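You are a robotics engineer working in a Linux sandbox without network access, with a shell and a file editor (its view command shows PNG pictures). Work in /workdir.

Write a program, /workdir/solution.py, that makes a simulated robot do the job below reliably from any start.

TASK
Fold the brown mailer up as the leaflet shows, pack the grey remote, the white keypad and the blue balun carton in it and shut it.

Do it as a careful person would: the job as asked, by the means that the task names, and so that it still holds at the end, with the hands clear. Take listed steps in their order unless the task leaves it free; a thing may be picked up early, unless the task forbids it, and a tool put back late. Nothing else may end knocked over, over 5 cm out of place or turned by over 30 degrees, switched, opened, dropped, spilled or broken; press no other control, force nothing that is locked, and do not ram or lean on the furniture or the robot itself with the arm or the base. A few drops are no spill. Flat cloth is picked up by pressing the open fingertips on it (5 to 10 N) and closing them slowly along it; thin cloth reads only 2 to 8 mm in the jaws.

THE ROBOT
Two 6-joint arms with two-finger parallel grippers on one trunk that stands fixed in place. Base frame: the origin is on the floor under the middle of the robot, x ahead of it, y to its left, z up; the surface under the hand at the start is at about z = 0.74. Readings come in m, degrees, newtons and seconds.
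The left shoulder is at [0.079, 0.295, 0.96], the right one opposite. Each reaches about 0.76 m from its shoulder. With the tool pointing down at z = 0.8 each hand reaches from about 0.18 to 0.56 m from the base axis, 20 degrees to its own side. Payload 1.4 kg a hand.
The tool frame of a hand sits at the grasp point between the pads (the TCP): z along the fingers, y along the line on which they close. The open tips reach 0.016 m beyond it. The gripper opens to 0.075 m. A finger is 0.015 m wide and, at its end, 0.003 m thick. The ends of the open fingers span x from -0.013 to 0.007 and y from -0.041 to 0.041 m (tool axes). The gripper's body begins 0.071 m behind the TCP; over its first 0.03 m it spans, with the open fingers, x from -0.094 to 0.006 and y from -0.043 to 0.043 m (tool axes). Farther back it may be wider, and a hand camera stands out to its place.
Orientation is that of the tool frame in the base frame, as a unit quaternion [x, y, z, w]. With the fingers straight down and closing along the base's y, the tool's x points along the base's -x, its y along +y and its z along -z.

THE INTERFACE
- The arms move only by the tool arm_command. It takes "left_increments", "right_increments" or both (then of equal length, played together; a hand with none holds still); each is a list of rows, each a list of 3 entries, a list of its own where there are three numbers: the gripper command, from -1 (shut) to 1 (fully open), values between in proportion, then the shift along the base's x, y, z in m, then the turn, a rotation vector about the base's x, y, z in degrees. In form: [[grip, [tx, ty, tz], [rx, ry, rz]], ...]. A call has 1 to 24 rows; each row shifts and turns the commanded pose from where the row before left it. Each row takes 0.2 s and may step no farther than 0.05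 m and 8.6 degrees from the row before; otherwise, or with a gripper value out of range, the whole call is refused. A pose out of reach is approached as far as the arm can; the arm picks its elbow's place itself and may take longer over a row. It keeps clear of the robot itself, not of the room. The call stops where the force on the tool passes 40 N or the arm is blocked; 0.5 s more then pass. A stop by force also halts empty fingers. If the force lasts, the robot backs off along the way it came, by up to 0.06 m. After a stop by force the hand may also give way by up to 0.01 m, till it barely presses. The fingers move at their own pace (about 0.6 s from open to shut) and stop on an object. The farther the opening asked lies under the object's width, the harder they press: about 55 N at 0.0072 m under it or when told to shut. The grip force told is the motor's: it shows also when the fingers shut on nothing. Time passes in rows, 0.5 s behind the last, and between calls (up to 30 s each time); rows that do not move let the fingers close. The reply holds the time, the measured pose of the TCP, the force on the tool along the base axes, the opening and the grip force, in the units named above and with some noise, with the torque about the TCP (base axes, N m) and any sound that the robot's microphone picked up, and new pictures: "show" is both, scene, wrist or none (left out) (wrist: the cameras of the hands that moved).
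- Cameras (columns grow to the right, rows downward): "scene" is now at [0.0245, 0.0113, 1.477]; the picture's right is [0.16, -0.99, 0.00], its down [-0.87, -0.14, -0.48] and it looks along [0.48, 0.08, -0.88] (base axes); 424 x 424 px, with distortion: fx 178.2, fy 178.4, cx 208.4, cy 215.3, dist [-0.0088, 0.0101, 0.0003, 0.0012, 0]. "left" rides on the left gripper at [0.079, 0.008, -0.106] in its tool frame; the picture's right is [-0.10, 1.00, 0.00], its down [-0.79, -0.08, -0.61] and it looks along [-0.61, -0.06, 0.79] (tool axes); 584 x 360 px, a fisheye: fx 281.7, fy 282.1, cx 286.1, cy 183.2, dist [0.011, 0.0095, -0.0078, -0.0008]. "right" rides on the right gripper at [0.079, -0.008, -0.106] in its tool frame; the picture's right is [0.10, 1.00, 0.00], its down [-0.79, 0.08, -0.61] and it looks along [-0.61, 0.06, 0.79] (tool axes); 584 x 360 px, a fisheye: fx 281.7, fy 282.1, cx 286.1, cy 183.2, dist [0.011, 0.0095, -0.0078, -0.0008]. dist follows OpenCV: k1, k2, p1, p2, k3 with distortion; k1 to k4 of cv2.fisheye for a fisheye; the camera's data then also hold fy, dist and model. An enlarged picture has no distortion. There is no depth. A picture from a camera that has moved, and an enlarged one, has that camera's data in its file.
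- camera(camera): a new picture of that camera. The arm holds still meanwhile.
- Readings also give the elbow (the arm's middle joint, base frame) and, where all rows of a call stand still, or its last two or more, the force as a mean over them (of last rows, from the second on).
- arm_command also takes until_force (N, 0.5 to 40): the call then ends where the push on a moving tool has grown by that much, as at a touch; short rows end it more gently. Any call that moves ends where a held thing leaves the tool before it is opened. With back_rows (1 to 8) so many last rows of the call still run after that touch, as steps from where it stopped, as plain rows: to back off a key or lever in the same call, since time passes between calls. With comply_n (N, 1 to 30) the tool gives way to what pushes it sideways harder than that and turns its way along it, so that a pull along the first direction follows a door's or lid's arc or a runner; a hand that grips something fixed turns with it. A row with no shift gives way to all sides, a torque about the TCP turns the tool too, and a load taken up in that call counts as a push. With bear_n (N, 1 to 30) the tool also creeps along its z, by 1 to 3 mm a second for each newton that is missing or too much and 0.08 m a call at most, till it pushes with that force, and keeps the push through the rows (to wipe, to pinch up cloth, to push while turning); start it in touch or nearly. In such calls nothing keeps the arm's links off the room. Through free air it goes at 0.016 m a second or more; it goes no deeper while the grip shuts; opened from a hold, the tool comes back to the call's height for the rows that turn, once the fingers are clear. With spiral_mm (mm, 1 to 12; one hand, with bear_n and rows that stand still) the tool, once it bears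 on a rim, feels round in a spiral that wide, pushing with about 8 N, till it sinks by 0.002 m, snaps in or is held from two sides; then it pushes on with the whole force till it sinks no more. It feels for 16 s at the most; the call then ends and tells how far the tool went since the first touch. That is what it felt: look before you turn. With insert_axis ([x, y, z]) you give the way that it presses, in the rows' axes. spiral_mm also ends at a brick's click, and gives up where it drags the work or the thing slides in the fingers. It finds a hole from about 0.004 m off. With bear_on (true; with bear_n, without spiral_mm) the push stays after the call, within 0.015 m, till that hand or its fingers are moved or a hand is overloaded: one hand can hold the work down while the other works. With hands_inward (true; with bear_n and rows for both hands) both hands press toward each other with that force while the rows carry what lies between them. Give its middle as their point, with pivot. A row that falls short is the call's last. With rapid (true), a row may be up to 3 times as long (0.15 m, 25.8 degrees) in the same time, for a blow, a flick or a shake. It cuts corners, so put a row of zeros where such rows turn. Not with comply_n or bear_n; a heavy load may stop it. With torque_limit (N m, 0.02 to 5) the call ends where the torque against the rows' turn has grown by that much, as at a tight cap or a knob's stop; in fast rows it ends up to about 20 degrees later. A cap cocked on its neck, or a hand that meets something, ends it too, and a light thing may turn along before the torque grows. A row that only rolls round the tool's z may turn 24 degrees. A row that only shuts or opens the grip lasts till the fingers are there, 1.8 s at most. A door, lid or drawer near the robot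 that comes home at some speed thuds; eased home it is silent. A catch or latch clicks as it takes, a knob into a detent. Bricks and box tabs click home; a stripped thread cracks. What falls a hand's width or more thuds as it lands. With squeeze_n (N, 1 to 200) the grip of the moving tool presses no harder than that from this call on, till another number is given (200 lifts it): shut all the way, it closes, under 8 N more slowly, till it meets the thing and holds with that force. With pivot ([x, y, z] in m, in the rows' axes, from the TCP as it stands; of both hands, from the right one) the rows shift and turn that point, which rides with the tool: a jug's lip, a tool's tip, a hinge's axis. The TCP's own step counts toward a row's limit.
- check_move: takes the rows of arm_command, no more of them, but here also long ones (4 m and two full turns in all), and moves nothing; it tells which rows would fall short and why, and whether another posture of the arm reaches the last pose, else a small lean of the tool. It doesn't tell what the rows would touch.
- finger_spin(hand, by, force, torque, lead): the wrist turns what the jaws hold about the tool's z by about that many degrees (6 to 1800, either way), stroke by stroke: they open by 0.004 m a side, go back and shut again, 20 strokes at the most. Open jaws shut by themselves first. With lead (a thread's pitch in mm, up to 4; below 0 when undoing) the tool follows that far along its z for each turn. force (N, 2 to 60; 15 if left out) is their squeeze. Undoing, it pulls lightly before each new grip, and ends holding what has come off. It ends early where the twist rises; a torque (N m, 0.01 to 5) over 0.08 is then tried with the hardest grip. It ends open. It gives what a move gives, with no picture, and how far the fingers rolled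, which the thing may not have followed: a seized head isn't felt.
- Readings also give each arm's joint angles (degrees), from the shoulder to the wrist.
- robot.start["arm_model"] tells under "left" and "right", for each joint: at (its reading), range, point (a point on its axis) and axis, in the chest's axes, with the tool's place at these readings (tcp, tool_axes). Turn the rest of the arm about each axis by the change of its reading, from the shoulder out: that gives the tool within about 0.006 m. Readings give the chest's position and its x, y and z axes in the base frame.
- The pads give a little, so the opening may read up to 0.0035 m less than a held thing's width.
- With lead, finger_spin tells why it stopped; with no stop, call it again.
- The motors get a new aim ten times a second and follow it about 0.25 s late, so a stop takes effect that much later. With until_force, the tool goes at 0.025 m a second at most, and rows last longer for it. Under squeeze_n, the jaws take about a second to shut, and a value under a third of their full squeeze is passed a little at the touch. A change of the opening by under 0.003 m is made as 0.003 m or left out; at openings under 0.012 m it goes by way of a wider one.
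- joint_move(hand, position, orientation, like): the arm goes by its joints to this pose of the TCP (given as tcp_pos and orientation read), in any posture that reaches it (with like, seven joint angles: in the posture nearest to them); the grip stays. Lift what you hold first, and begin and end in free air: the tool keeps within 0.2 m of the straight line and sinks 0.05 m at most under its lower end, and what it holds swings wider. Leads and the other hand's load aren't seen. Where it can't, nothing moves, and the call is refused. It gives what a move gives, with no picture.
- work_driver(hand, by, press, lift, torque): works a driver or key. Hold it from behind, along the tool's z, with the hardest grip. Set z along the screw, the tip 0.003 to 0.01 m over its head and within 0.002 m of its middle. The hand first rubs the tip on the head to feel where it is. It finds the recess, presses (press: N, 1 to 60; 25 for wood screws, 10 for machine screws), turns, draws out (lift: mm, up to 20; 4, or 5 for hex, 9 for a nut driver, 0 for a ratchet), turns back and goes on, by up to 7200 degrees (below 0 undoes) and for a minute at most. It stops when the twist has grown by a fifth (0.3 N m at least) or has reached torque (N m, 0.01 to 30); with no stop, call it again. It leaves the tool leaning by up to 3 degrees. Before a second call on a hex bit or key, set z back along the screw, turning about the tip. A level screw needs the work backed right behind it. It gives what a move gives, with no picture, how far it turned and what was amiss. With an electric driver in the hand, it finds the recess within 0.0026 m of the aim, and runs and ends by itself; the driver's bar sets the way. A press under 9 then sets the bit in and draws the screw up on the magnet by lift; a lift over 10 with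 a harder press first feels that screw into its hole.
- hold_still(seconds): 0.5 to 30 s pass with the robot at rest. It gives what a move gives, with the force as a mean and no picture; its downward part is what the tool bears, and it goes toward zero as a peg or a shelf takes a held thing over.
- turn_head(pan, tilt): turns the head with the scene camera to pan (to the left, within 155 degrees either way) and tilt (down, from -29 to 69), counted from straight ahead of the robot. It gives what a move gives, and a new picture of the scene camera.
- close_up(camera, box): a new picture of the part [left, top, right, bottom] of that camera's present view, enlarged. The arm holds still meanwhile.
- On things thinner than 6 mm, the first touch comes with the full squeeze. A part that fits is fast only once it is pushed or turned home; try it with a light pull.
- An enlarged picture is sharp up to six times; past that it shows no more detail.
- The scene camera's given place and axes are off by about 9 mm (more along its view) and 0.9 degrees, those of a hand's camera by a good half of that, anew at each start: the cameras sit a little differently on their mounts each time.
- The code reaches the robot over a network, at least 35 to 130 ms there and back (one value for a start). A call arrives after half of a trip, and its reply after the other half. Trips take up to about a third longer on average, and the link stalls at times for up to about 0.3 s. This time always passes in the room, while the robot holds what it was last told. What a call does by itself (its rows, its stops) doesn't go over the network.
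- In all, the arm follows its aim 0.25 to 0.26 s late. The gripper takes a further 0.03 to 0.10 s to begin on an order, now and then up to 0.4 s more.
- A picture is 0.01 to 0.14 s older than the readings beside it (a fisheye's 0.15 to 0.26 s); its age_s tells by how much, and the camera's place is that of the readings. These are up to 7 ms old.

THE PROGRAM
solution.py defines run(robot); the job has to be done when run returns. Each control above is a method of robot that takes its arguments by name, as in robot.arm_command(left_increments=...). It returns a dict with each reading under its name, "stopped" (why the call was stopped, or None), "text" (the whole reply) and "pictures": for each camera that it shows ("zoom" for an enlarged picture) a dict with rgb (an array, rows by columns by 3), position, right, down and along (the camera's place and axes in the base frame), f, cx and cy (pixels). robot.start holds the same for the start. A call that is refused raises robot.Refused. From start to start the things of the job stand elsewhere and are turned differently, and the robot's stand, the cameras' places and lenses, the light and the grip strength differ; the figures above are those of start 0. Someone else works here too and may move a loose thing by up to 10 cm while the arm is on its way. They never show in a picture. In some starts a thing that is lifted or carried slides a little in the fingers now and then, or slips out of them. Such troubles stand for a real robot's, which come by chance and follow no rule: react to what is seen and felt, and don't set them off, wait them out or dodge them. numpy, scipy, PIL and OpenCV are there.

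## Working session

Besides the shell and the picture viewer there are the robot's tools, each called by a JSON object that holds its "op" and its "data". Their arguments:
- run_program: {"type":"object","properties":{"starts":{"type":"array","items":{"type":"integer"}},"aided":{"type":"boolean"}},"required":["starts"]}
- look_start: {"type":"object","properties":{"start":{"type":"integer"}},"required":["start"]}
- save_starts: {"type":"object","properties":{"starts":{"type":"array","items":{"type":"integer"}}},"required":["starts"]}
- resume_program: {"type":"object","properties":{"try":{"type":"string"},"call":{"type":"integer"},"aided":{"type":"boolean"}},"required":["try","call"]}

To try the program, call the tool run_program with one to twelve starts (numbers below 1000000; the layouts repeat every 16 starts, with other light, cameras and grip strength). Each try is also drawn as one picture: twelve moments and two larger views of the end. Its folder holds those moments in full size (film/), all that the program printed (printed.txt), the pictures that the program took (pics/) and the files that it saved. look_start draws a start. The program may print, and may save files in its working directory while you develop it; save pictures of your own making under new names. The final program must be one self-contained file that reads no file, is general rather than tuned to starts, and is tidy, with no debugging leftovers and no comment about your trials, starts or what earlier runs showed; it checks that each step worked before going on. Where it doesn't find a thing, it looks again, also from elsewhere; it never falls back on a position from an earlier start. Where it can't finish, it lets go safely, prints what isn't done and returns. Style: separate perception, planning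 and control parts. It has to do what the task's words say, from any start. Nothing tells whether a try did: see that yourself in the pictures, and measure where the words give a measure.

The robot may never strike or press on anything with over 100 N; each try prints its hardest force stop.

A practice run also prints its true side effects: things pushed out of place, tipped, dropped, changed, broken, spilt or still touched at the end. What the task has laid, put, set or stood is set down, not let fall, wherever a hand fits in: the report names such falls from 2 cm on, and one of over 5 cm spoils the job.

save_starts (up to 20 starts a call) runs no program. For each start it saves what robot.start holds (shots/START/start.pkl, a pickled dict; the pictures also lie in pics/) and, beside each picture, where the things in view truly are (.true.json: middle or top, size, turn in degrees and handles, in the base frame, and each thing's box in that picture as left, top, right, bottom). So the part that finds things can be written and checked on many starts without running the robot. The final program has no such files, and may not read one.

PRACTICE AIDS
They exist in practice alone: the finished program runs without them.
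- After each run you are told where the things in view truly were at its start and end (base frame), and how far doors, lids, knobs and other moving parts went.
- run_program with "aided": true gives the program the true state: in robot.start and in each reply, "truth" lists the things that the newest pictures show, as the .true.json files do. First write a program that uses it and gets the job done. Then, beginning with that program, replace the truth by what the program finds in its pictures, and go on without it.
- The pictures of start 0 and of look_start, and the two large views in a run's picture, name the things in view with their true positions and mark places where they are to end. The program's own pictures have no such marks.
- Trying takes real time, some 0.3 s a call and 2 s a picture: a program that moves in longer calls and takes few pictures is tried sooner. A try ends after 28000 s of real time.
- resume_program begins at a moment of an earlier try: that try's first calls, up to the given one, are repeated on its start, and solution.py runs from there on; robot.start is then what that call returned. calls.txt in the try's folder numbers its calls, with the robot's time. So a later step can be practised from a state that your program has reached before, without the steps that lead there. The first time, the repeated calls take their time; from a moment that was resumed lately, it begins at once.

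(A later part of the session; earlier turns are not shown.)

```bash
cd /workdir; cat src/a_geom.py src/b_model.py
```

```text
import re

import cv2
import numpy as np
from scipy.sparse.csgraph import dijkstra
from scipy.spatial import ConvexHull, cKDTree
from scipy.spatial.transform import Rotation

# ---------------------------------------------------------------------------
# Geometry. Lengths are millimetres and angles degrees throughout.
# ---------------------------------------------------------------------------

SIDES = (1, -1)
HAND_NAME = {1: 'right', -1: 'left'}
UP = np.array([0.0, 0.0, 1.0])
TABLE_Z = 740.0


def sin(a):
    return np.sin(np.radians(a))


def cos(a):
    return np.cos(np.radians(a))


def atan2(y, x):
    return np.degrees(np.arctan2(y, x))


def wrap(a, period=360.0):
    return (a + period / 2) % period - period / 2


def vec(*xs):
    return np.array(xs, float)


def norm(v):
    return float(np.linalg.norm(v))


def unit(v):
    return np.asarray(v, float) / norm(v)


def turn(rotation_vector):
    return cv2.Rodrigues(np.radians(np.asarray(rotation_vector, float)))[0]


def turn_z(a):
    return turn((0, 0, a))


def turn_vector(matrix):
    return Rotation.from_matrix(matrix).as_rotvec(degrees=True)


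class Pose:
    """A rigid placement: rotation R and position p."""

    def __init__(self, R=None, p=(0, 0, 0)):
        self.R = np.eye(3) if R is None else R
        self.p = np.array(p, float)

    def __matmul__(self, other):
        return Pose(self.R @ other.R, self.R @ other.p + self.p)

    def __call__(self, points):
        return np.asarray(points, float) @ self.R.T + self.p

    def inverse(self):
        return Pose(self.R.T, -self.R.T @ self.p)

    def shifted(self, offset):
        return Pose(self.R, self.p + offset)

    @property
    def yaw(self):
        return atan2(self.R[1, 0], self.R[0, 0])


def nudged(pose, change):
    """A pose shifted and turned in its own axes."""
    return pose @ Pose(turn(change[3:6]), change[:3])


def flat_pose(x, y, yaw, z=TABLE_Z):
    return Pose(turn_z(yaw), (x, y, z))


def pointing(azimuth, tilt, roll=0.0):
    """Tool axes with the fingers leaning by tilt toward azimuth; at roll 0 the camera trails."""
    z = vec(cos(azimuth) * sin(tilt), sin(azimuth) * sin(tilt), -cos(tilt))
    x = vec(-cos(azimuth) * cos(tilt), -sin(azimuth) * cos(tilt), -sin(tilt))
    return np.column_stack([x, np.cross(z, x), z]) @ turn_z(roll)


# ---------------------------------------------------------------------------
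# The arms
# ---------------------------------------------------------------------------

JOINT_RANGE = np.array([[-148, 173], [-88, 118], [2, 175], [-88, 88], [2, 178], [-118, 118]], float)
UPPER_ARM, FOREARM, FOREARM_KINK, WRIST_LINK = 264.0, 252.3, 13.76, 73.7
WRIST_IN_TOOL = vec(-44.0, 0.0, -166.4)
TIP = 16.0
OPEN = 75.0


def shoulder(side):
    return vec(60.0, -300.0 * side, 960.0)


def joints_for(side, tool):
    """Joint angles that reach a tool pose, or point at it where the arm is too short."""
    reach = tool(WRIST_IN_TOOL) - shoulder(side)
    heading = atan2(reach[1], reach[0])
    out, across = vec(cos(heading), sin(heading), 0), vec(-sin(heading), cos(heading), 0)
    x, z = tool.R[:, 0], tool.R[:, 2]
    pitch = atan2(z @ out, z[2]) % 360
    link = out * sin(pitch) + UP * cos(pitch)
    reach = reach - WRIST_LINK * link
    r, h = reach @ out - 20.0, reach[2]
    c = (r * r + h * h - UPPER_ARM ** 2 - FOREARM ** 2) / (2 * UPPER_ARM * FOREARM)
    bend = np.degrees(np.arccos(np.clip(c, -1, 1)))
    q2 = atan2(r, h) - atan2(FOREARM * sin(bend), UPPER_ARM + FOREARM * cos(bend))
    q3 = bend + FOREARM_KINK
    x0 = np.cross(across, link)
    return vec(side * heading, q2, q3, pitch - q2 - q3, 90 - side * np.degrees(np.arcsin(z @ across)),
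               side * atan2(np.cross(x0, x) @ z, x0 @ x))


def arm_shape(side, q):
    """Tool pose and the chain (shoulder, elbow, forearm end, wrist) for joint angles q."""
    heading, pitch = side * q[0], q[1] + q[2] + q[3]
    out, across = vec(cos(heading), sin(heading), 0), vec(-sin(heading), cos(heading), 0)
    chain = [shoulder(side) + 20.0 * out]
    for length, a in ((UPPER_ARM, q[1]), (FOREARM, q[1] + q[2] - FOREARM_KINK), (WRIST_LINK, pitch)):
        chain.append(chain[-1] + length * (out * sin(a) + UP * cos(a)))
    link = out * sin(pitch) + UP * cos(pitch)
    swing = side * (90 - q[4])
    z, x = link * cos(swing) + across * sin(swing), np.cross(across, link)
    R = np.column_stack([x, np.cross(z, x), z]) @ turn_z(side * q[5])
    return Pose(R, chain[-1] - R @ WRIST_IN_TOOL), np.array(chain)


def joint_margin(side, tool):
    """Degrees left to the nearest joint limit; a nearly straight elbow counts as a limit."""
    q = joints_for(side, tool)
    return min(np.minimum(q - JOINT_RANGE[:, 0], JOINT_RANGE[:, 1] - q).min(), q[2] - FOREARM_KINK - 12)


JOINT_GIVE = np.degrees(1 / vec(350, 400, 550, 35, 17, 11))
HAND_SAG = vec(0, -0.05, -0.03, -0.5, -0.85, -0.2)
HAND_MIDDLE = vec(-25, 0, -120)


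def joint_torques(side, q, point, force):
    """Torques (N m) with which the joints press a point of the tool with a force (N)."""
    tool, chain = arm_shape(side, q)
    across = vec(-sin(side * q[0]), cos(side * q[0]), 0)
    axes = [side * UP, across, across, across, side * np.cross(across, unit(chain[3] - chain[2])), side * tool.R[:, 2]]
    origins = np.array([shoulder(side), *chain, chain[3]])
    return np.cross(axes, tool(point) - origins) @ np.asarray(force, float) / 1000


def bent(side, tool, change):
    """A tool pose after its joints have turned by change(joint angles)."""
    q = joints_for(side, tool)
    before, after = arm_shape(side, q)[0], arm_shape(side, q + change(q))[0]
    return Pose(after.R @ before.R.T @ tool.R, tool.p + after.p - before.p)


def leaning(side, tool, force, point=(0, 0, TIP)):
    """The pose to command so that a point of the tool, blocked where it is, presses with this force (N)."""
    return bent(side, tool, lambda q: JOINT_GIVE * joint_torques(side, q, point, force))


class ArmErrors:
    """How an arm differs from its readings: offsets of its joints, sag of its wrist and the set of its shoulder."""

    def __init__(self, side, offsets=np.zeros(6), stand=Pose()):
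        self.side, self.offsets, self.stand = side, offsets, stand

    def _joints(self, q):
        return self.offsets + HAND_SAG * joint_torques(self.side, q, HAND_MIDDLE, 9.81 * UP)

    def true(self, read):
        return self.stand @ bent(self.side, read, self._joints)

    def read(self, true):
        return bent(self.side, self.stand.inverse() @ true, lambda q: -self._joints(q - self._joints(q)))


FINGER_BALLS = np.array([(0, 2, 8, 9), (-10, 4, -12, 15), (-8, 8, -38, 16), (-38, 6, -42, 16), (-70, 6, -60, 16)], float)
PALM_BALLS = np.array([(x, y, -80, 17) for x in (-80, -45, -10) for y in (-35, 35)]
                      + [(-45, 0, -105, 33), (35, 0, -125, 14), (82, 0, -120, 28), (-44, 0, -166, 42)], float)


def arm_balls(side, tool, gap=0.0):
    """Balls (middle and radius) that cover the fingers, the hand, the wrist's motor and the forearm."""
    q = joints_for(side, tool)
    _, elbow, bend, wrist = arm_shape(side, q)[1]
    finger = FINGER_BALLS + (0, gap / 2, 0, 0)
    hand = np.vstack([finger, finger * (1, -1, 1, 1), PALM_BALLS])
    motor = wrist - 45 * np.cross(vec(-sin(side * q[0]), cos(side * q[0]), 0), unit(wrist - bend))
    arm = [(*motor, 40)] + [(*(bend + t * (elbow - bend)), 42) for t in (0, 0.25, 0.5, 0.75, 1)]
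    return np.vstack([np.column_stack([tool(hand[:, :3]), hand[:, 3]]), arm])


def body_clearance(balls):
    """Room between an arm's balls and the robot's own plate and shoulders."""
    x, y, z, radius = balls[:-3].T
    plate = np.stack([x - 170, z - 868], -1)
    plate = np.linalg.norm(np.maximum(plate, 0), axis=-1) + np.minimum(plate.max(-1), 0)
    shoulders = np.linalg.norm([x - 15, np.abs(y) - 300, np.maximum(z - 950, 0)], axis=0) - 111
    return (np.minimum(plate, shoulders) - radius).min()


def between(side, a, b, stride, swing_stride):
    """Poses from a to b in even steps. Wide turns follow the joints, so that they stay within range."""
    swing = turn_vector(b.R @ a.R.T)
    qa, qb = joints_for(side, a), joints_for(side, b)
    n = max(1, int(np.ceil(max(norm(b.p - a.p) / stride, norm(swing) / swing_stride) - 1e-6)))
    while True:
        steps = np.arange(1, n + 1) / n
        turns = [arm_shape(side, qa + t * (qb - qa))[0].R if norm(swing) > 30 else turn(t * swing) @ a.R for t in steps]
        turns[-1] = b.R
        widest = max(norm(turn_vector(v @ u.T)) for u, v in zip([a.R] + turns, turns))
        if widest <= swing_stride + 0.1 or n > 80:
            return [Pose(R, a.p + t * (b.p - a.p)) for R, t in zip(turns, steps)]
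        n += 1


# ---------------------------------------------------------------------------
# The mailer. Its frame lies on the table under the middle of its floor: x to the right, y toward the lid.
# Every panel is given where it lies in the flat blank; a fold is 0 when flat and 90 when the mailer is shut.
# ---------------------------------------------------------------------------

CARD = 3.0
HALF_WIDTH, HALF_DEPTH, WALL_HEIGHT = 98.3, 56.5, 67.0


def arc(x, y, radius, angles):
    return [(x + radius * cos(a), y + radius * sin(a)) for a in angles]


def mirrored(points):
    return [(-x, y) for x, y in reversed(points)]


def make_panels():
    """name: (parent, point on the crease, axis of the fold, anticlockwise outline)."""
    middle = {
        'floor': (None, 0, [(98.3, -56.5), (98.3, 56.5)]),
        'front': ('floor', -56.5, arc(0, -123, 11, (80, 50, 25, 0)) + [(94.8, -123), (94.8, -56.5)]),
        'back': ('floor', 56.5, [(94.8, 56.5), (94.8, 123.4)]),
        'lid': ('back', 123.4, [(87.1, 123.4), (87.1, 232.8)]),
        'tuck': ('lid', 232.8, [(82.3, 232.8)] + arc(62.3, 273.8, 20, (0, 22, 45, 68, 90)))}
    right = {
        'front ear': ('front', 94.8, [(94.8, -121), (121, -120), (146.5, -107), (146.5, -63), (143, -59.5), (94.8, -59.5)]),
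        'back ear': ('back', 94.8, [(94.8, 59.5), (143, 59.5), (146.5, 63), (146.5, 107), (121, 120), (94.8, 121)]),
        'wing': ('lid', 87.1, [(87.1, 126.5), (100, 128.5), (113, 135.5), (128, 151), (144.5, 174), (144.5, 208), (87.1, 227)]),
        'outer': ('floor', 98.3, [(98.3, -57.5), (165.3, -57.5), (165.3, 57.5), (98.3, 57.5)]),
        'top': ('outer', 165.3, [(165.3, -53.6), (172.2, -53.6), (172.2, 53.6), (165.3, 53.6)]),
        'inner': ('top', 172.2, [(172.2, -53.6), (237, -50.7), (237, 50.7), (172.2, 53.6)])}
    panels = {name: (parent, vec(0, y, CARD / 2), vec(np.sign(y), 0, 0), np.array(half + mirrored(half)))
              for name, (parent, y, half) in middle.items()}
    for side in SIDES:
        for name, (parent, x, outline) in right.items():
            panels[name, side] = ((parent, side) if parent in right else parent, vec(side * x, 0, CARD / 2), vec(0, -side, 0),
                                  np.array(outline if side > 0 else mirrored(outline)))
    return panels


PANELS = make_panels()


def panel_frames(place, folds):
    """Where each panel is when the floor lies at place and the creases are folded so far."""
    frames = {}
    for name, (parent, crease, axis, _) in PANELS.items():
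        if parent is None:
            frames[name] = place
        else:
            R = turn(axis * folds.get(name, 0.0))
            frames[name] = frames[parent] @ Pose(R, crease - R @ crease)
    return frames


def blank_outlines(place):
    return [place(np.column_stack([outline, np.zeros(len(outline))])) for _, _, _, outline in PANELS.values()]


# ---------------------------------------------------------------------------
# The items, in the order of packing, with their length and width
# ---------------------------------------------------------------------------

ITEMS = {'remote': (118.0, 42.0), 'keypad': (88.0, 42.0), 'balun carton': (76.0, 50.0)}
ITEM_HEIGHT = 16.0


def item_corners(item):
    return np.array([(1, 1, 0), (-1, 1, 0), (-1, -1, 0), (1, -1, 0)]) * (*ITEMS[item], 0) / 2
```

```bash
cd /workdir; cat dev/xl.py
```

```text
def at(B,X,R,tip=(0,0,TIP)): return B@Pose(R,np.array(X,float)-R@np.array(tip,float))
def rep(s,tag,tip=(0,0,TIP)):
    T=A.tool(s); B=r.box(); dbg(tag,'tip',B.inverse()(T(tip)),'err',B.R.T@(T.p-A.aim[s].p),'rot',B.R.T@turn_vector(T.R@A.aim[s].R.T),'F',B.R.T@A.force(s),'oF',B.R.T@A.force(-s))
DOWN=pointing(0,0,0)
def park(*sides): A.move_both({s:[Pose(DOWN,(300,-330*s,930))] for s in sides or SIDES})
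def release(s,up=100): A.shift(s,UP*up,speed=FAST)
def lean(R,ax,ay): return turn((0,ay,0))@turn((ax,0,0))@R
def peel(s,X,d,R,r0,F,angles,gap=75,over=60,speed=60):
    B=r.box(); d=vec(*d,0); tip=(0,np.sign(R[:,1]@d)*-gap/2,TIP); X=vec(*X,0)
    L=lambda: B.inverse()(A.tool(s)(tip))
    A.move(s,gap,at(B,X-11*d+UP*over,R,tip)); A.move(s,at(B,X-11*d+UP*14,R,tip))
    A.touch(s,32,force=9); t0=L(); T=Pose(B.R@R,A.tool(s)(tip)-B.R@R@tip)
    A.follow(s,leaning(s,T,-4*UP,tip),leaning(s,T.shifted(B.R@d*18),B.R@(3*d-4*UP),tip),speed=25); t1=L()
    T=Pose(B.R@R,A.tool(s)(tip)-B.R@R@tip); T.p[2]=min(T.p[2],(B(t0)-B.R@R@tip)[2])
    path=[leaning(s,T,B.R@(F*d-4*UP),tip)]*2
    for a in angles:
        radial=d*cos(a)-UP*sin(a); X=r0*(d-radial)
        path.append(leaning(s,T.shifted(B.R@X),B.R@(F*radial+1.0*UP),tip))
    A.follow(s,*path,speed=speed); sink=(L()-t1-X)@radial
    dbg('peel F',F,t0,t1,L(),'sink',sink); r.show()
    return sink<=10
def blend(R0,R1,t): return turn(np.clip(t,0,1)*turn_vector(R1@R0.T))@R0
def front_pose(B,th,r0=47,F=0,dz=0,x=72):
    s=1; gap=np.interp(th,(60,148),(55,35)); tip=(0,gap/2,TIP)
    R=blend(pointing(105,50,-90),lean(pointing(90,0,-90),np.interp(th,(70,148),(20,0)),20),(th-10)/60)
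    T=at(B,(x,-56.5-r0*cos(th)-2*sin(th),1.5+r0*sin(th)-2*cos(th)+dz),R,tip)
    return gap,leaning(s,T,B.R@vec(0,sin(th),cos(th))*F,tip)
def fold_front2(to=148):
    B=r.box(); s=1; P=lambda *a: front_pose(B,*a)
    g,T=P(0,32,0,14,62); back=B.R@vec(cos(105),sin(105),0)*-38
    A.move(s,g,T.shifted(back+UP*50),T.shifted(back)); A.move(s,T,speed=SLOW); A.touch(s,30,9); rep(s,'under',(0,g/2,TIP)); r.show()
    release(-1,60); hold(-1,(-45,18),lean(pointing(70,0,0),0,-15),gap=0,F=28,over=60); r.show()
    B=r.box()
    for th,r0 in ((10,33),(25,38),(45,44),(70,47),(90,47),(110,47),(130,47),(to,47)):
        A.follow(s,*P(th,r0,5),speed=50); rep(s,th,(0,A.opening[s]/2,TIP)); r.show()
    for k in range(2): A.wait(5); r.show()
    r.zoom(B((0,-30,30)),160)
    A.follow(s,P(to-25)[1],P(to-50)[1],P(to-75)[1],P(to-78,85)[1],P(to-78,85,0,50)[1],speed=100); r.show('out'); A.wait(10); r.show()
def drag(goal,F=4):
    for k in range(8):
        B=r.box(); c=B((0,20,0)); d=goal((0,20,0))-c; a=wrap(goal.yaw-B.yaw)
        if norm(d)<9 and abs(a)<3: break
        f=min(1,50/max(abs(a),1)); a*=f; d=d*f
        P=lambda s,t,z: Pose(DOWN,c+d*t+turn_z(a*(t-0.5))@vec(0,-s*85,0)+UP*z)
        A.move_both({s:[0,P(s,0,70),P(s,0,36)] for s in SIDES})
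        for s in SIDES: A.touch(s,40)
        A.move_both({s:[A.aim[s]]*2 for s in SIDES},bear_n=F)
        z={s:A.aim[s].p[2]-TABLE_Z for s in SIDES}; off={s:A.tool(s).p-P(s,0,z[s]).p for s in SIDES}
        A.move_both({s:[P(s,t,z[s]) for t in (0.33,0.67,1)] for s in SIDES},speed=80,bear_n=F)
        for j in range(2):
            e={s:(P(s,1,0).p+off[s]-A.tool(s).p)*vec(1,1,0) for s in SIDES}; dbg('  lag',e[1],e[-1])
            A.move_both({s:[A.aim[s].shifted(e[s])] for s in SIDES},speed=80,bear_n=F)
        A.move_both({s:[A.aim[s].shifted(UP*5+(A.tool(s).p-A.aim[s].p)*vec(0.7,0.7,0)),A.tool(s).shifted(UP*50)] for s in SIDES},speed=FAST); r.show('drag %s %.0f'%(d,a))
def hold(s,X,R=None,gap=0,F=22,over=110):
    B=r.box(); R=pointing(90,0,0) if R is None else R
    A.move(s,gap,at(B,(X[0],X[1],over),R),at(B,(X[0],X[1],25),R)); A.settle(s,3,tries=1)
    A.touch(s,45,9); T=A.tool(s); T=Pose(B.R@R,T((0,0,TIP))-B.R@R@(0,0,TIP))
    A.follow(s,leaning(s,T,-UP*F*0.5),leaning(s,T,-UP*F),speed=30); rep(s,'lean')
    A.follow(s,*[A.aim[s]]*2,bear_n=(F-3)*-R[2,2],bear_on=True); rep(s,'hold'); r.show()
def jaws(z,y):
    z=unit(z); y=unit(y-z*(y@z)); return np.column_stack([np.cross(y,z),y,z])
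def lid_pose(B,th,F=0,r0=122,x=-68,gap=60,low=0):
    n=vec(0,-sin(th),cos(th)); z=pointing(np.interp(th,(16,60,100),(12,-5,-12)),60,0)[:,2]; R=jaws(z,-n)
    d=max(2,-(z@n)/z[0]*(87+x))+low; tip=(0,gap/2,TIP)
    return leaning(-1,at(B,vec(x,56.5+r0*cos(th),r0*sin(th))-n*d,R,tip),B.R@n*F,tip)
def fold_back():
    s=-1; release(-1,80); park(-1)
    hold(1,(30,-8),lean(pointing(180,0,0),10,8),gap=0,F=24,over=110); B=r.box(); P=lambda *a,**k: lid_pose(B,*a,**k)
    A.move(s,60,P(16,x=-165,low=18).shifted(UP*80),P(16,x=-165,low=18)); A.move(s,P(16,x=-110,low=18),P(16,1),speed=SLOW); r.show('under')
    for th in (30,45,60,75,90,100):
        A.follow(s,P(th,2.5),speed=80); rep(s,th); r.show()
    A.wait(6); r.zoom(B((0,30,60)),200)
    A.follow(s,P(80),P(60),P(50),P(50,x=-180),speed=100); r.show('back off')
    release(1,110); hold(1,(185,0),lean(pointing(90,0,0),18,20),gap=0,F=24,over=110); B=r.box(); P=lambda *a,**k: back_pose(B,*a,**k)
    A.move(s,0,P(50,x=-180,more=10),P(50,more=10))
    for th in (60,75,90,105,120,135,145):
        A.follow(s,P(th,2.5),speed=80); rep(s,th); r.show()
    A.wait(10); r.show(); r.zoom(B((0,0,60)),200)
    A.follow(s,P(125),P(105),P(85),P(75),P(75,x=-190),speed=100); r.show('out'); A.wait(5); r.show()
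def mir(s,R): return np.diag([s,1,1])@R@np.diag([1,s,1])
def sat(B,s,X,R,tip=(0,0,TIP),F=None):
    tip=vec(*tip)*(1,s,1); T=at(B,vec(*X)*(s,1,1),mir(s,R),tip)
    return T if F is None else leaning(s,T,B.R@(vec(*F)*(s,1,1)),tip)
def carry_box(goal):
    B=r.box(); R=pointing(180,0,0); P=lambda B,z: at(B,(30,-62,z),R)
    A.move(1,40,P(B,130),P(B,90)); A.move(1,P(B,36),speed=SLOW); A.follow(1,0,squeeze_n=20); r.show('pinched')
    A.follow(1,P(goal,36),speed=80); A.settle(1); r.show('carried')
    A.follow(1,40,squeeze_n=200); A.shift(1,UP*100,speed=FAST); r.show('let go')
def side_R(lean_in,toward=18): return lean(pointing(90,0,0),toward,lean_in)
def item_pose(n): t=r.truth[n]; return flat_pose(1000*t['centre'][0],1000*t['centre'][1],t['yaw'])
def move_item(s,n,to):
    I=item_pose(n); R=max((I.R@pointing(a,0,0) for a in (90,-90)),key=lambda R:joint_margin(s,Pose(R,I((0,0,20)))))
    A.move(s,75,Pose(R,I((0,0,90)))); A.move(s,Pose(R,I((0,0,45)))); A.move(s,Pose(R,I((0,0,21))),speed=SLOW); A.follow(s,0,squeeze_n=25); dbg('grip',A.gap(s))
    A.move(s,Pose(R,I((0,0,50))),Pose(R,(*to,790))); A.move(s,Pose(R,(*to,762)),speed=SLOW); A.follow(s,75,squeeze_n=200); A.shift(s,UP*90,speed=FAST)
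def run(robot):
    global r,A
    r=Rec(robot); A=Arms(r); A.errors=CAL8[0]
    for s in SIDES: A._take_stock(s)
    try: body()
    finally: r.save()
def tipped(B,s,a,x=-98): return B@Pose(None,(s*x,0,0))@Pose(turn((0,-s*a,0)))@Pose(None,(-s*x,0,0))
def side_pose(B,s,X,t,gap=0,F=None,y=-12): return sat(B,s,(X[0],y,X[1]),side_R(t,20),(0,-gap/2,TIP),F)
def back_pose(B,s,th,F=0,r0=118,x=72,more=0):
    az,tilt,d=[np.interp(th,(55,75,100,145),v) for v in ((-22,-28,-25,-20),(58,55,50,45),(8,5,5,5))]; d+=more
    return sat(B,s,(x,56.5+r0*cos(th)+d*sin(th),r0*sin(th)-d*cos(th)),pointing(180-az,tilt,90),F=vec(0,-sin(th),cos(th))*F)
def behind_pose(B,s,th,F=0,r0=135,x=122,d=6):
    return sat(B,s,(x,56.5+r0*cos(th)+d*sin(th),r0*sin(th)-d*cos(th)),pointing(170,45,0),F=vec(0,-sin(th),cos(th))*F)
def right_back(s,to=97):
    B=r.box(); P=lambda *a,**k: behind_pose(B,s,*a,**k)
    A.move(s,0,P(70,x=210,d=20).shifted(UP*30),P(70,x=170,d=20),P(70,d=20))
    A.follow(s,P(80,1),P(to,1)); r.show('pushed'); A.wait(5); r.show()
    A.follow(s,P(72,d=15),P(72,x=170,d=15),P(72,x=220,d=15).shifted(UP*30),speed=100); r.show('free')
def ear_pose(B,s,e,ph,W=86,rho=36,F=0,d=6):
    if e<0: W=88
    up=vec(0,e*cos(W),sin(W)); inn=vec(0,-e*sin(W),cos(W)); ex=vec(1,0,0); n=inn*cos(ph)-ex*sin(ph)
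    X=vec(94.8,e*56.5,1.5)+(20 if e>0 else 28)*up+rho*(ex*cos(ph)+inn*sin(ph))-d*n
    R=pointing(np.interp(ph,(0,60,100,148),(190,160,132,120)),np.interp(ph,(0,148),(50,40)),90) if e>0 else lean(pointing(15,0,0),np.interp(ph,(0,90,148),(20,5,-8)),20)
    return sat(B,s,X,R,F=F*n)
def fold_ear(s,e,to=148):
    B=r.box(); P=lambda *a,**k: ear_pose(B,s,e,*a,**k)
    if e>0: A.move(s,0,P(-15,rho=85).shifted(UP*70),P(-15,rho=85)); A.settle(s); A.move(s,P(-10,d=12))
    else: A.move(s,0,P(-10,d=12).shifted(UP*70)); A.settle(s); A.move(s,P(-10,d=12))
    for ph in (60,120,to):
        A.follow(s,*[P(ph-k,F=2.5) for k in ((45,30,15,0) if ph<130 else (15,0))],speed=80); r.show(ph)
    rep(s,'end'); A.wait(10); r.show()
    A.follow(s,P(120),P(95),P(75),P(60),P(60,rho=80),P(60,rho=80).shifted(UP*60),speed=100); r.show('out')
def raise_side(s):
    h=-s; B=r.box(); H=A.aim[h]
    A.move_both({h:[tipped(B,s,7)@B.inverse()@H],s:[0,side_pose(B,s,(265,90),50)]}); r.show('tipped')
    A.move(s,side_pose(B,s,(262,14),50)); A.settle(s); rep(s,'ready')
    A.follow(s,side_pose(B,s,(255,6),50),side_pose(B,s,(190,6),50)); r.show('under')
    A.move_both({h:[H],s:[side_pose(B,s,(155,6),50)]},speed=SLOW); r.show('down'); rep(s,'')
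    P=lambda th,F=3: side_pose(B,s,(98.3+52*cos(th)+4*sin(th),1.5+52*sin(th)-3*cos(th)),50,F=F*vec(-sin(th),0,cos(th)))
    for th in (30,60,92): A.follow(s,P(th-15),P(th)); r.show(th); rep(s,'')
    A.wait(5); r.show()
    A.follow(s,P(70,0),P(50,0),side_pose(B,s,(200,45),45),side_pose(B,s,(270,35),45),speed=100); r.show('back')
def on_panel(B,s,name,folds,X,R,tip=(0,0,TIP),F=None):
    return sat(panel_frames(B,folds)[name],s,X,R,tip,F)
def edge_R(alpha):
    z=vec(-sin(alpha),-cos(alpha),0); x=vec(cos(alpha),-sin(alpha),0); return np.column_stack([x,np.cross(z,x),z])
def jaw_pose(B,s,U,t,gap,toward,F=None):
    y=np.interp(toward,(20,40,50),(-12,20,32))
    return gap,sat(B,s,(U[0],y,U[1]),side_R(t,toward),(0,gap/2,TIP),F)
ROLL=[((150,100),45,69,20),((105,110),45,69,20),((75,104),45,69,20),((53,84),45,65,20),((50,66),26,55,25),((54,46),12,46,30),((62,26),-4,41,35),((70,21),-12,39,38),((76,21),-10,32,40),((81,21),-7,25,40),((86,21),-4,17,40),((89,21),0,12,40)]
def roll_side(s):
    B=r.box(); P=lambda *a,**k: jaw_pose(B,s,*a,**k)
    A.move(s,*P((235,80),45,69,20)); A.settle(s)
    for a in ROLL:
        A.follow(s,*P(*a,F=(-2,0,0) if a[0][0]<60 else None),speed=50); side_angles(s,a)
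    A.follow(s,0); A.wait(1); side_angles(s,'squeezed'); tip=(0,8*s,TIP); rep(s,'',tip)
    A.follow(s,*P((90,22),0,16,44,F=(5,0,0))); side_angles(s,'16'); rep(s,'',tip)
    for z,f in ((16,0),(13,5),(13,12),(13,18)):
        A.follow(s,P((90,z),0,16,46,F=(5,0,-f))[1],speed=15); side_angles(s,z); rep(s,'',tip)
    A.wait(2); side_angles(s)
    A.follow(s,*P((85,30),0,24,46)); A.shift(s,-A.aim[s].R[:,2]*75); side_angles(s,'out')
def lid_tool(B,s,u,v,n,gap,alpha,lid=0,back=88,out=0,F=None):
    R=edge_R(alpha); X=vec(u,123.4+v,1.5+n)-out*R[:,2]
    return gap,on_panel(B,s,'lid',{'back':back,'lid':lid},X,R,(0,gap/2,TIP),F)
def pinch_lid(s):
    B=r.box(); lid=r.ang.get('lid',0); P=lambda out,gap=40: lid_tool(B,s,70,36,gap/2,gap,73,lid,out=out)
    A.move(s,*P(125),P(105)[1]); A.settle(s); A.follow(s,P(0)[1]); A.follow(s,0); r.show('lid pinched %.1f'%A.gap(s))
def wall_grip(B,s,W=88,lift=0,roll=0,out=0,x=35,h=36):
    R=lean(pointing(180,38,0),90-W,0); X=vec(x,-56.5-h*cos(W),1.5+h*sin(W))+out*UP
    return sat(B.shifted(UP*lift)@Pose(turn((0,s*roll,0))),s,X,R,(0,0,0))
def pinch_wall(s):
    B=r.box(); W=r.ang.get('front',80)
    A.move(s,36,wall_grip(B,s,W,out=90,x=120),wall_grip(B,s,W,out=70)); A.settle(s); A.follow(s,wall_grip(B,s,W)); A.follow(s,0); A.follow(s,wall_grip(B,s,89)); r.show('pinched %.1f'%A.gap(s))
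def unpinch(s):
    A.follow(s,36); A.shift(s,UP*75,speed=100); park(s)
def wing_peg(B,s,ph,lid=0,rho=35,F=0,d=5,v=55):
    L=panel_frames(B,{'back':88,'lid':lid})['lid']; n=vec(-sin(ph),0,cos(ph))
    X=vec(87.1,123.4+v,1.5)+rho*vec(cos(ph),0,sin(ph))-d*n
    R=pointing(np.interp(ph,(0,60,100,170),(185,168,150,128)),np.interp(ph,(0,100,170),(55,64,70)),90)
    return sat(B,s,(B.inverse()@L)(X),R,F=F*(B.inverse()@L).R@n)
def fold_wing(s,dwell=4):
    B=r.box(); P=lambda *a,**k: wing_peg(B,s,*a,**k); H=A.aim[-s]
    A.move(s,0,P(20,rho=130),P(-15,rho=90)); A.settle(s); A.move(s,P(-10,d=12))
    A.follow(s,*[P(ph,F=3.5) for ph in range(15,121,15)],speed=80); r.show(120)
    A.move_both({s:[P(135,F=4),P(150,F=5),P(165,F=6),P(175,F=6)],-s:[leaning(-s,H,-3*B.R[:,1])]},speed=SLOW); r.show(175)
    rep(s,'end'); A.wait(dwell); r.show()
    A.move_both({s:[P(150),P(120),P(95),P(75),P(60),P(60,rho=85)],-s:[H]},speed=100); r.show('out')
def pack_pose(B,s,z,x=0,y=6): return sat(B,s,(x,y,z),lean(pointing(180,0,0),14,0),(0,0,0))
def pack(s,n,level):
    I=item_pose(n); R=max((I.R@pointing(a,0,0) for a in (90,-90)),key=lambda R:joint_margin(s,Pose(R,I((0,0,20))))+body_clearance(s,Pose(R,I((0,0,20))))*0.2)
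    A.move(s,66,Pose(R,A.aim[s].p),Pose(R,I((0,0,130))),Pose(R,I((0,0,50)))); A.settle(s); A.follow(s,Pose(R,I((0,0,20)))); A.follow(s,0,squeeze_n=25); g=A.gap(s); dbg('grip',g)
    B=r.box(); P=lambda *a: pack_pose(B,s,*a)
    A.move(s,Pose(R,I((0,0,60))),Pose(R,P(130,300,-20).p),P(130,300,-20),P(112,0,-15),holding=True); A.settle(s); A.follow(s,P(80),P(27+16*level),holding=True); rep(s,'set'); A.follow(s,g+7,squeeze_n=200); A.move(s,P(80),P(105,0,-15),P(130,300,-30)); park(s); r.show('packed'); dbg(r.truth[n]['centre'],r.truth[n]['yaw'])
    assert r.truth['brown mailer']['tilt']<5
def straddle(B,s,a,down=0,gap=18,tuck=112,lift=0,wide=None,x=5,tilt=35,back=0,fwd=0,be=None):
    be=np.interp(a,(0,55,68,90),(-12,12,12,-6)) if be is None else be; ga=180-tuck; phi=be-(a-ga/2); rb=(gap-1)*sin(90-ga/2-phi)/sin(ga)
    X=vec(x,58+back,68.4)+(110.5-rb)*vec(0,-sin(a),cos(a))+1.5*vec(0,cos(a),sin(a))+(lift+2)*UP; g=wide or gap
    R=lean(pointing(180,tilt,0),be,0); k=np.sign(R[1,1])
    return g,sat(B,s,X,R,(0,k*g/2,TIP),F=vec(0,-fwd,-down))
def fold_tuck(s,dwell=5,f=8,rho=48,to=122):
    B=r.box(); lid=r.ang.get('lid',0); L=panel_frames(B,{'back':88,'lid':lid})['lid']; H=A.aim[-s]; H0=A.tool(-s)
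    P=lambda v,n,gap,out=0,F=None,al=50: lid_tool(B,s,25,v,n,gap,al,lid,out=out,F=F)
    A.move(s,*P(109+rho,-14,56,out=90,al=60)); A.settle(s); A.follow(s,*P(109+rho,-8,56))
    th=-5
    for k in range(16):
        goal=min(th+18,to); v,n=109.4+rho*cos(goal)+2*sin(goal),rho*sin(goal)-2*cos(goal); F=f*vec(0,-sin(goal),cos(goal))
        g,T=P(v,n,56,F=F)
        A.move_both({s:[g,T],-s:[leaning(-s,H,-L.R[:,2]*f*max(cos(goal),0),H.inverse()(T((0,0,TIP))))]},speed=SLOW)
        X=L.inverse()(A.tool(s)((0,s*g/2,TIP))); th=atan2(X[2],X[1]-232.8); f=np.clip(f+0.2*(goal-th),3,16); r.show('%.0f %.0f r%.0f f%.1f'%(goal,th,norm(X[1:]-(232.8,1.5)),f))
        if th>to-5: break
    A.wait(dwell); r.show()
    A.follow(s,*P(112,48,56),*P(140,48,56),P(140,48,56,out=90,al=60)[1]); r.show('out')
def break_lid(s,gap=18,to=50):
    B=r.box(); P=lambda *a,**k: straddle(B,s,*a,**k,gap=gap)
    A.move(s,*P(0,lift=50,back=-40,wide=gap+20,be=15)); A.settle(s); A.follow(s,P(0,lift=35,back=12,wide=gap+20,be=0)[1]); A.settle(s)
    A.follow(s,P(0,back=12,wide=gap+20,lift=2)[1],*P(0,back=1))
    A.follow(s,*[P(a,f,fwd=h)[1] for a,f,h in ((3,8,2),(8,12,2),(16,12,0),(24,11,0),(32,9,0),(40,8,0),(to,7,0))],speed=40); r.show('broken'); A.wait(6)
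    A.follow(s,*P(35,wide=30),*P(20,lift=5,wide=40),P(20,lift=35,wide=40)[1]); r.show('free')
def dirn(t): return vec(0,-sin(t),cos(t))
def lid_peg(B,s,a,F=0,down=0,v=95,d=3,x=35,tilt=35):
    X=vec(x,58,68.4)+v*dirn(a)+d*dirn(a-90)
    return sat(B,s,X,lean(pointing(180,tilt,0),np.interp(a,(30,90),(-5,5)),0),F=F*dirn(a+90)-down*UP)
def tuck_peg(B,s,a,t,F=0,r0=38,d=3,x=35):
    X=vec(x,58,68.4)+109.4*dirn(a)+r0*dirn(a+t)+d*dirn(a+t-90)
    return sat(B,s,X,pointing(140,55,90),F=F*dirn(a+t+90))
def shut(s,sq=118):
    B=r.box(); a0=r.ang['lid']; t0=r.ang['tuck']; P=lambda *a,v=62,**k: lid_peg(B,s,*a,v=v,x=0,tilt=30,**k); Q=lambda *a,**k: tuck_peg(B,-s,*a,x=0,r0=40,**k)
    A.follow(s,0,P(a0,v=130,d=25),P(a0,d=12)); A.follow(s,P(a0+5,2,3),P(45,5,4),speed=40); r.show(45); rep(s,'')
    A.move(-s,0,Q(45,t0,d=40)); A.settle(-s)
    for a,t,f in ((45,t0,2),(45,(t0+sq)/2,4),(45,sq,7),(52,sq,7),(58,sq,7),(64,sq,7)):
        A.move_both({s:[P(a,8,2)],-s:[Q(a,t,f)]},speed=40); r.show((a,t)); rep(-s,'')
    A.follow(-s,Q(64,95),Q(64,95,d=40).shifted(UP*20)); r.show('left off'); park(-s); assert r.ang['tuck']>95
    for a,f in ((72,11),(80,12),(86,13),(90,15),(90,24)):
        A.follow(s,P(a,f),speed=40); r.show(a); rep(s,'')
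    r.zoom(B((0,0,70)),150)
    A.wait(10); r.show(); A.shift(s,UP*70); r.show('up'); park(s); r.show('end'); r.zoom(B((0,0,70)),150)
```

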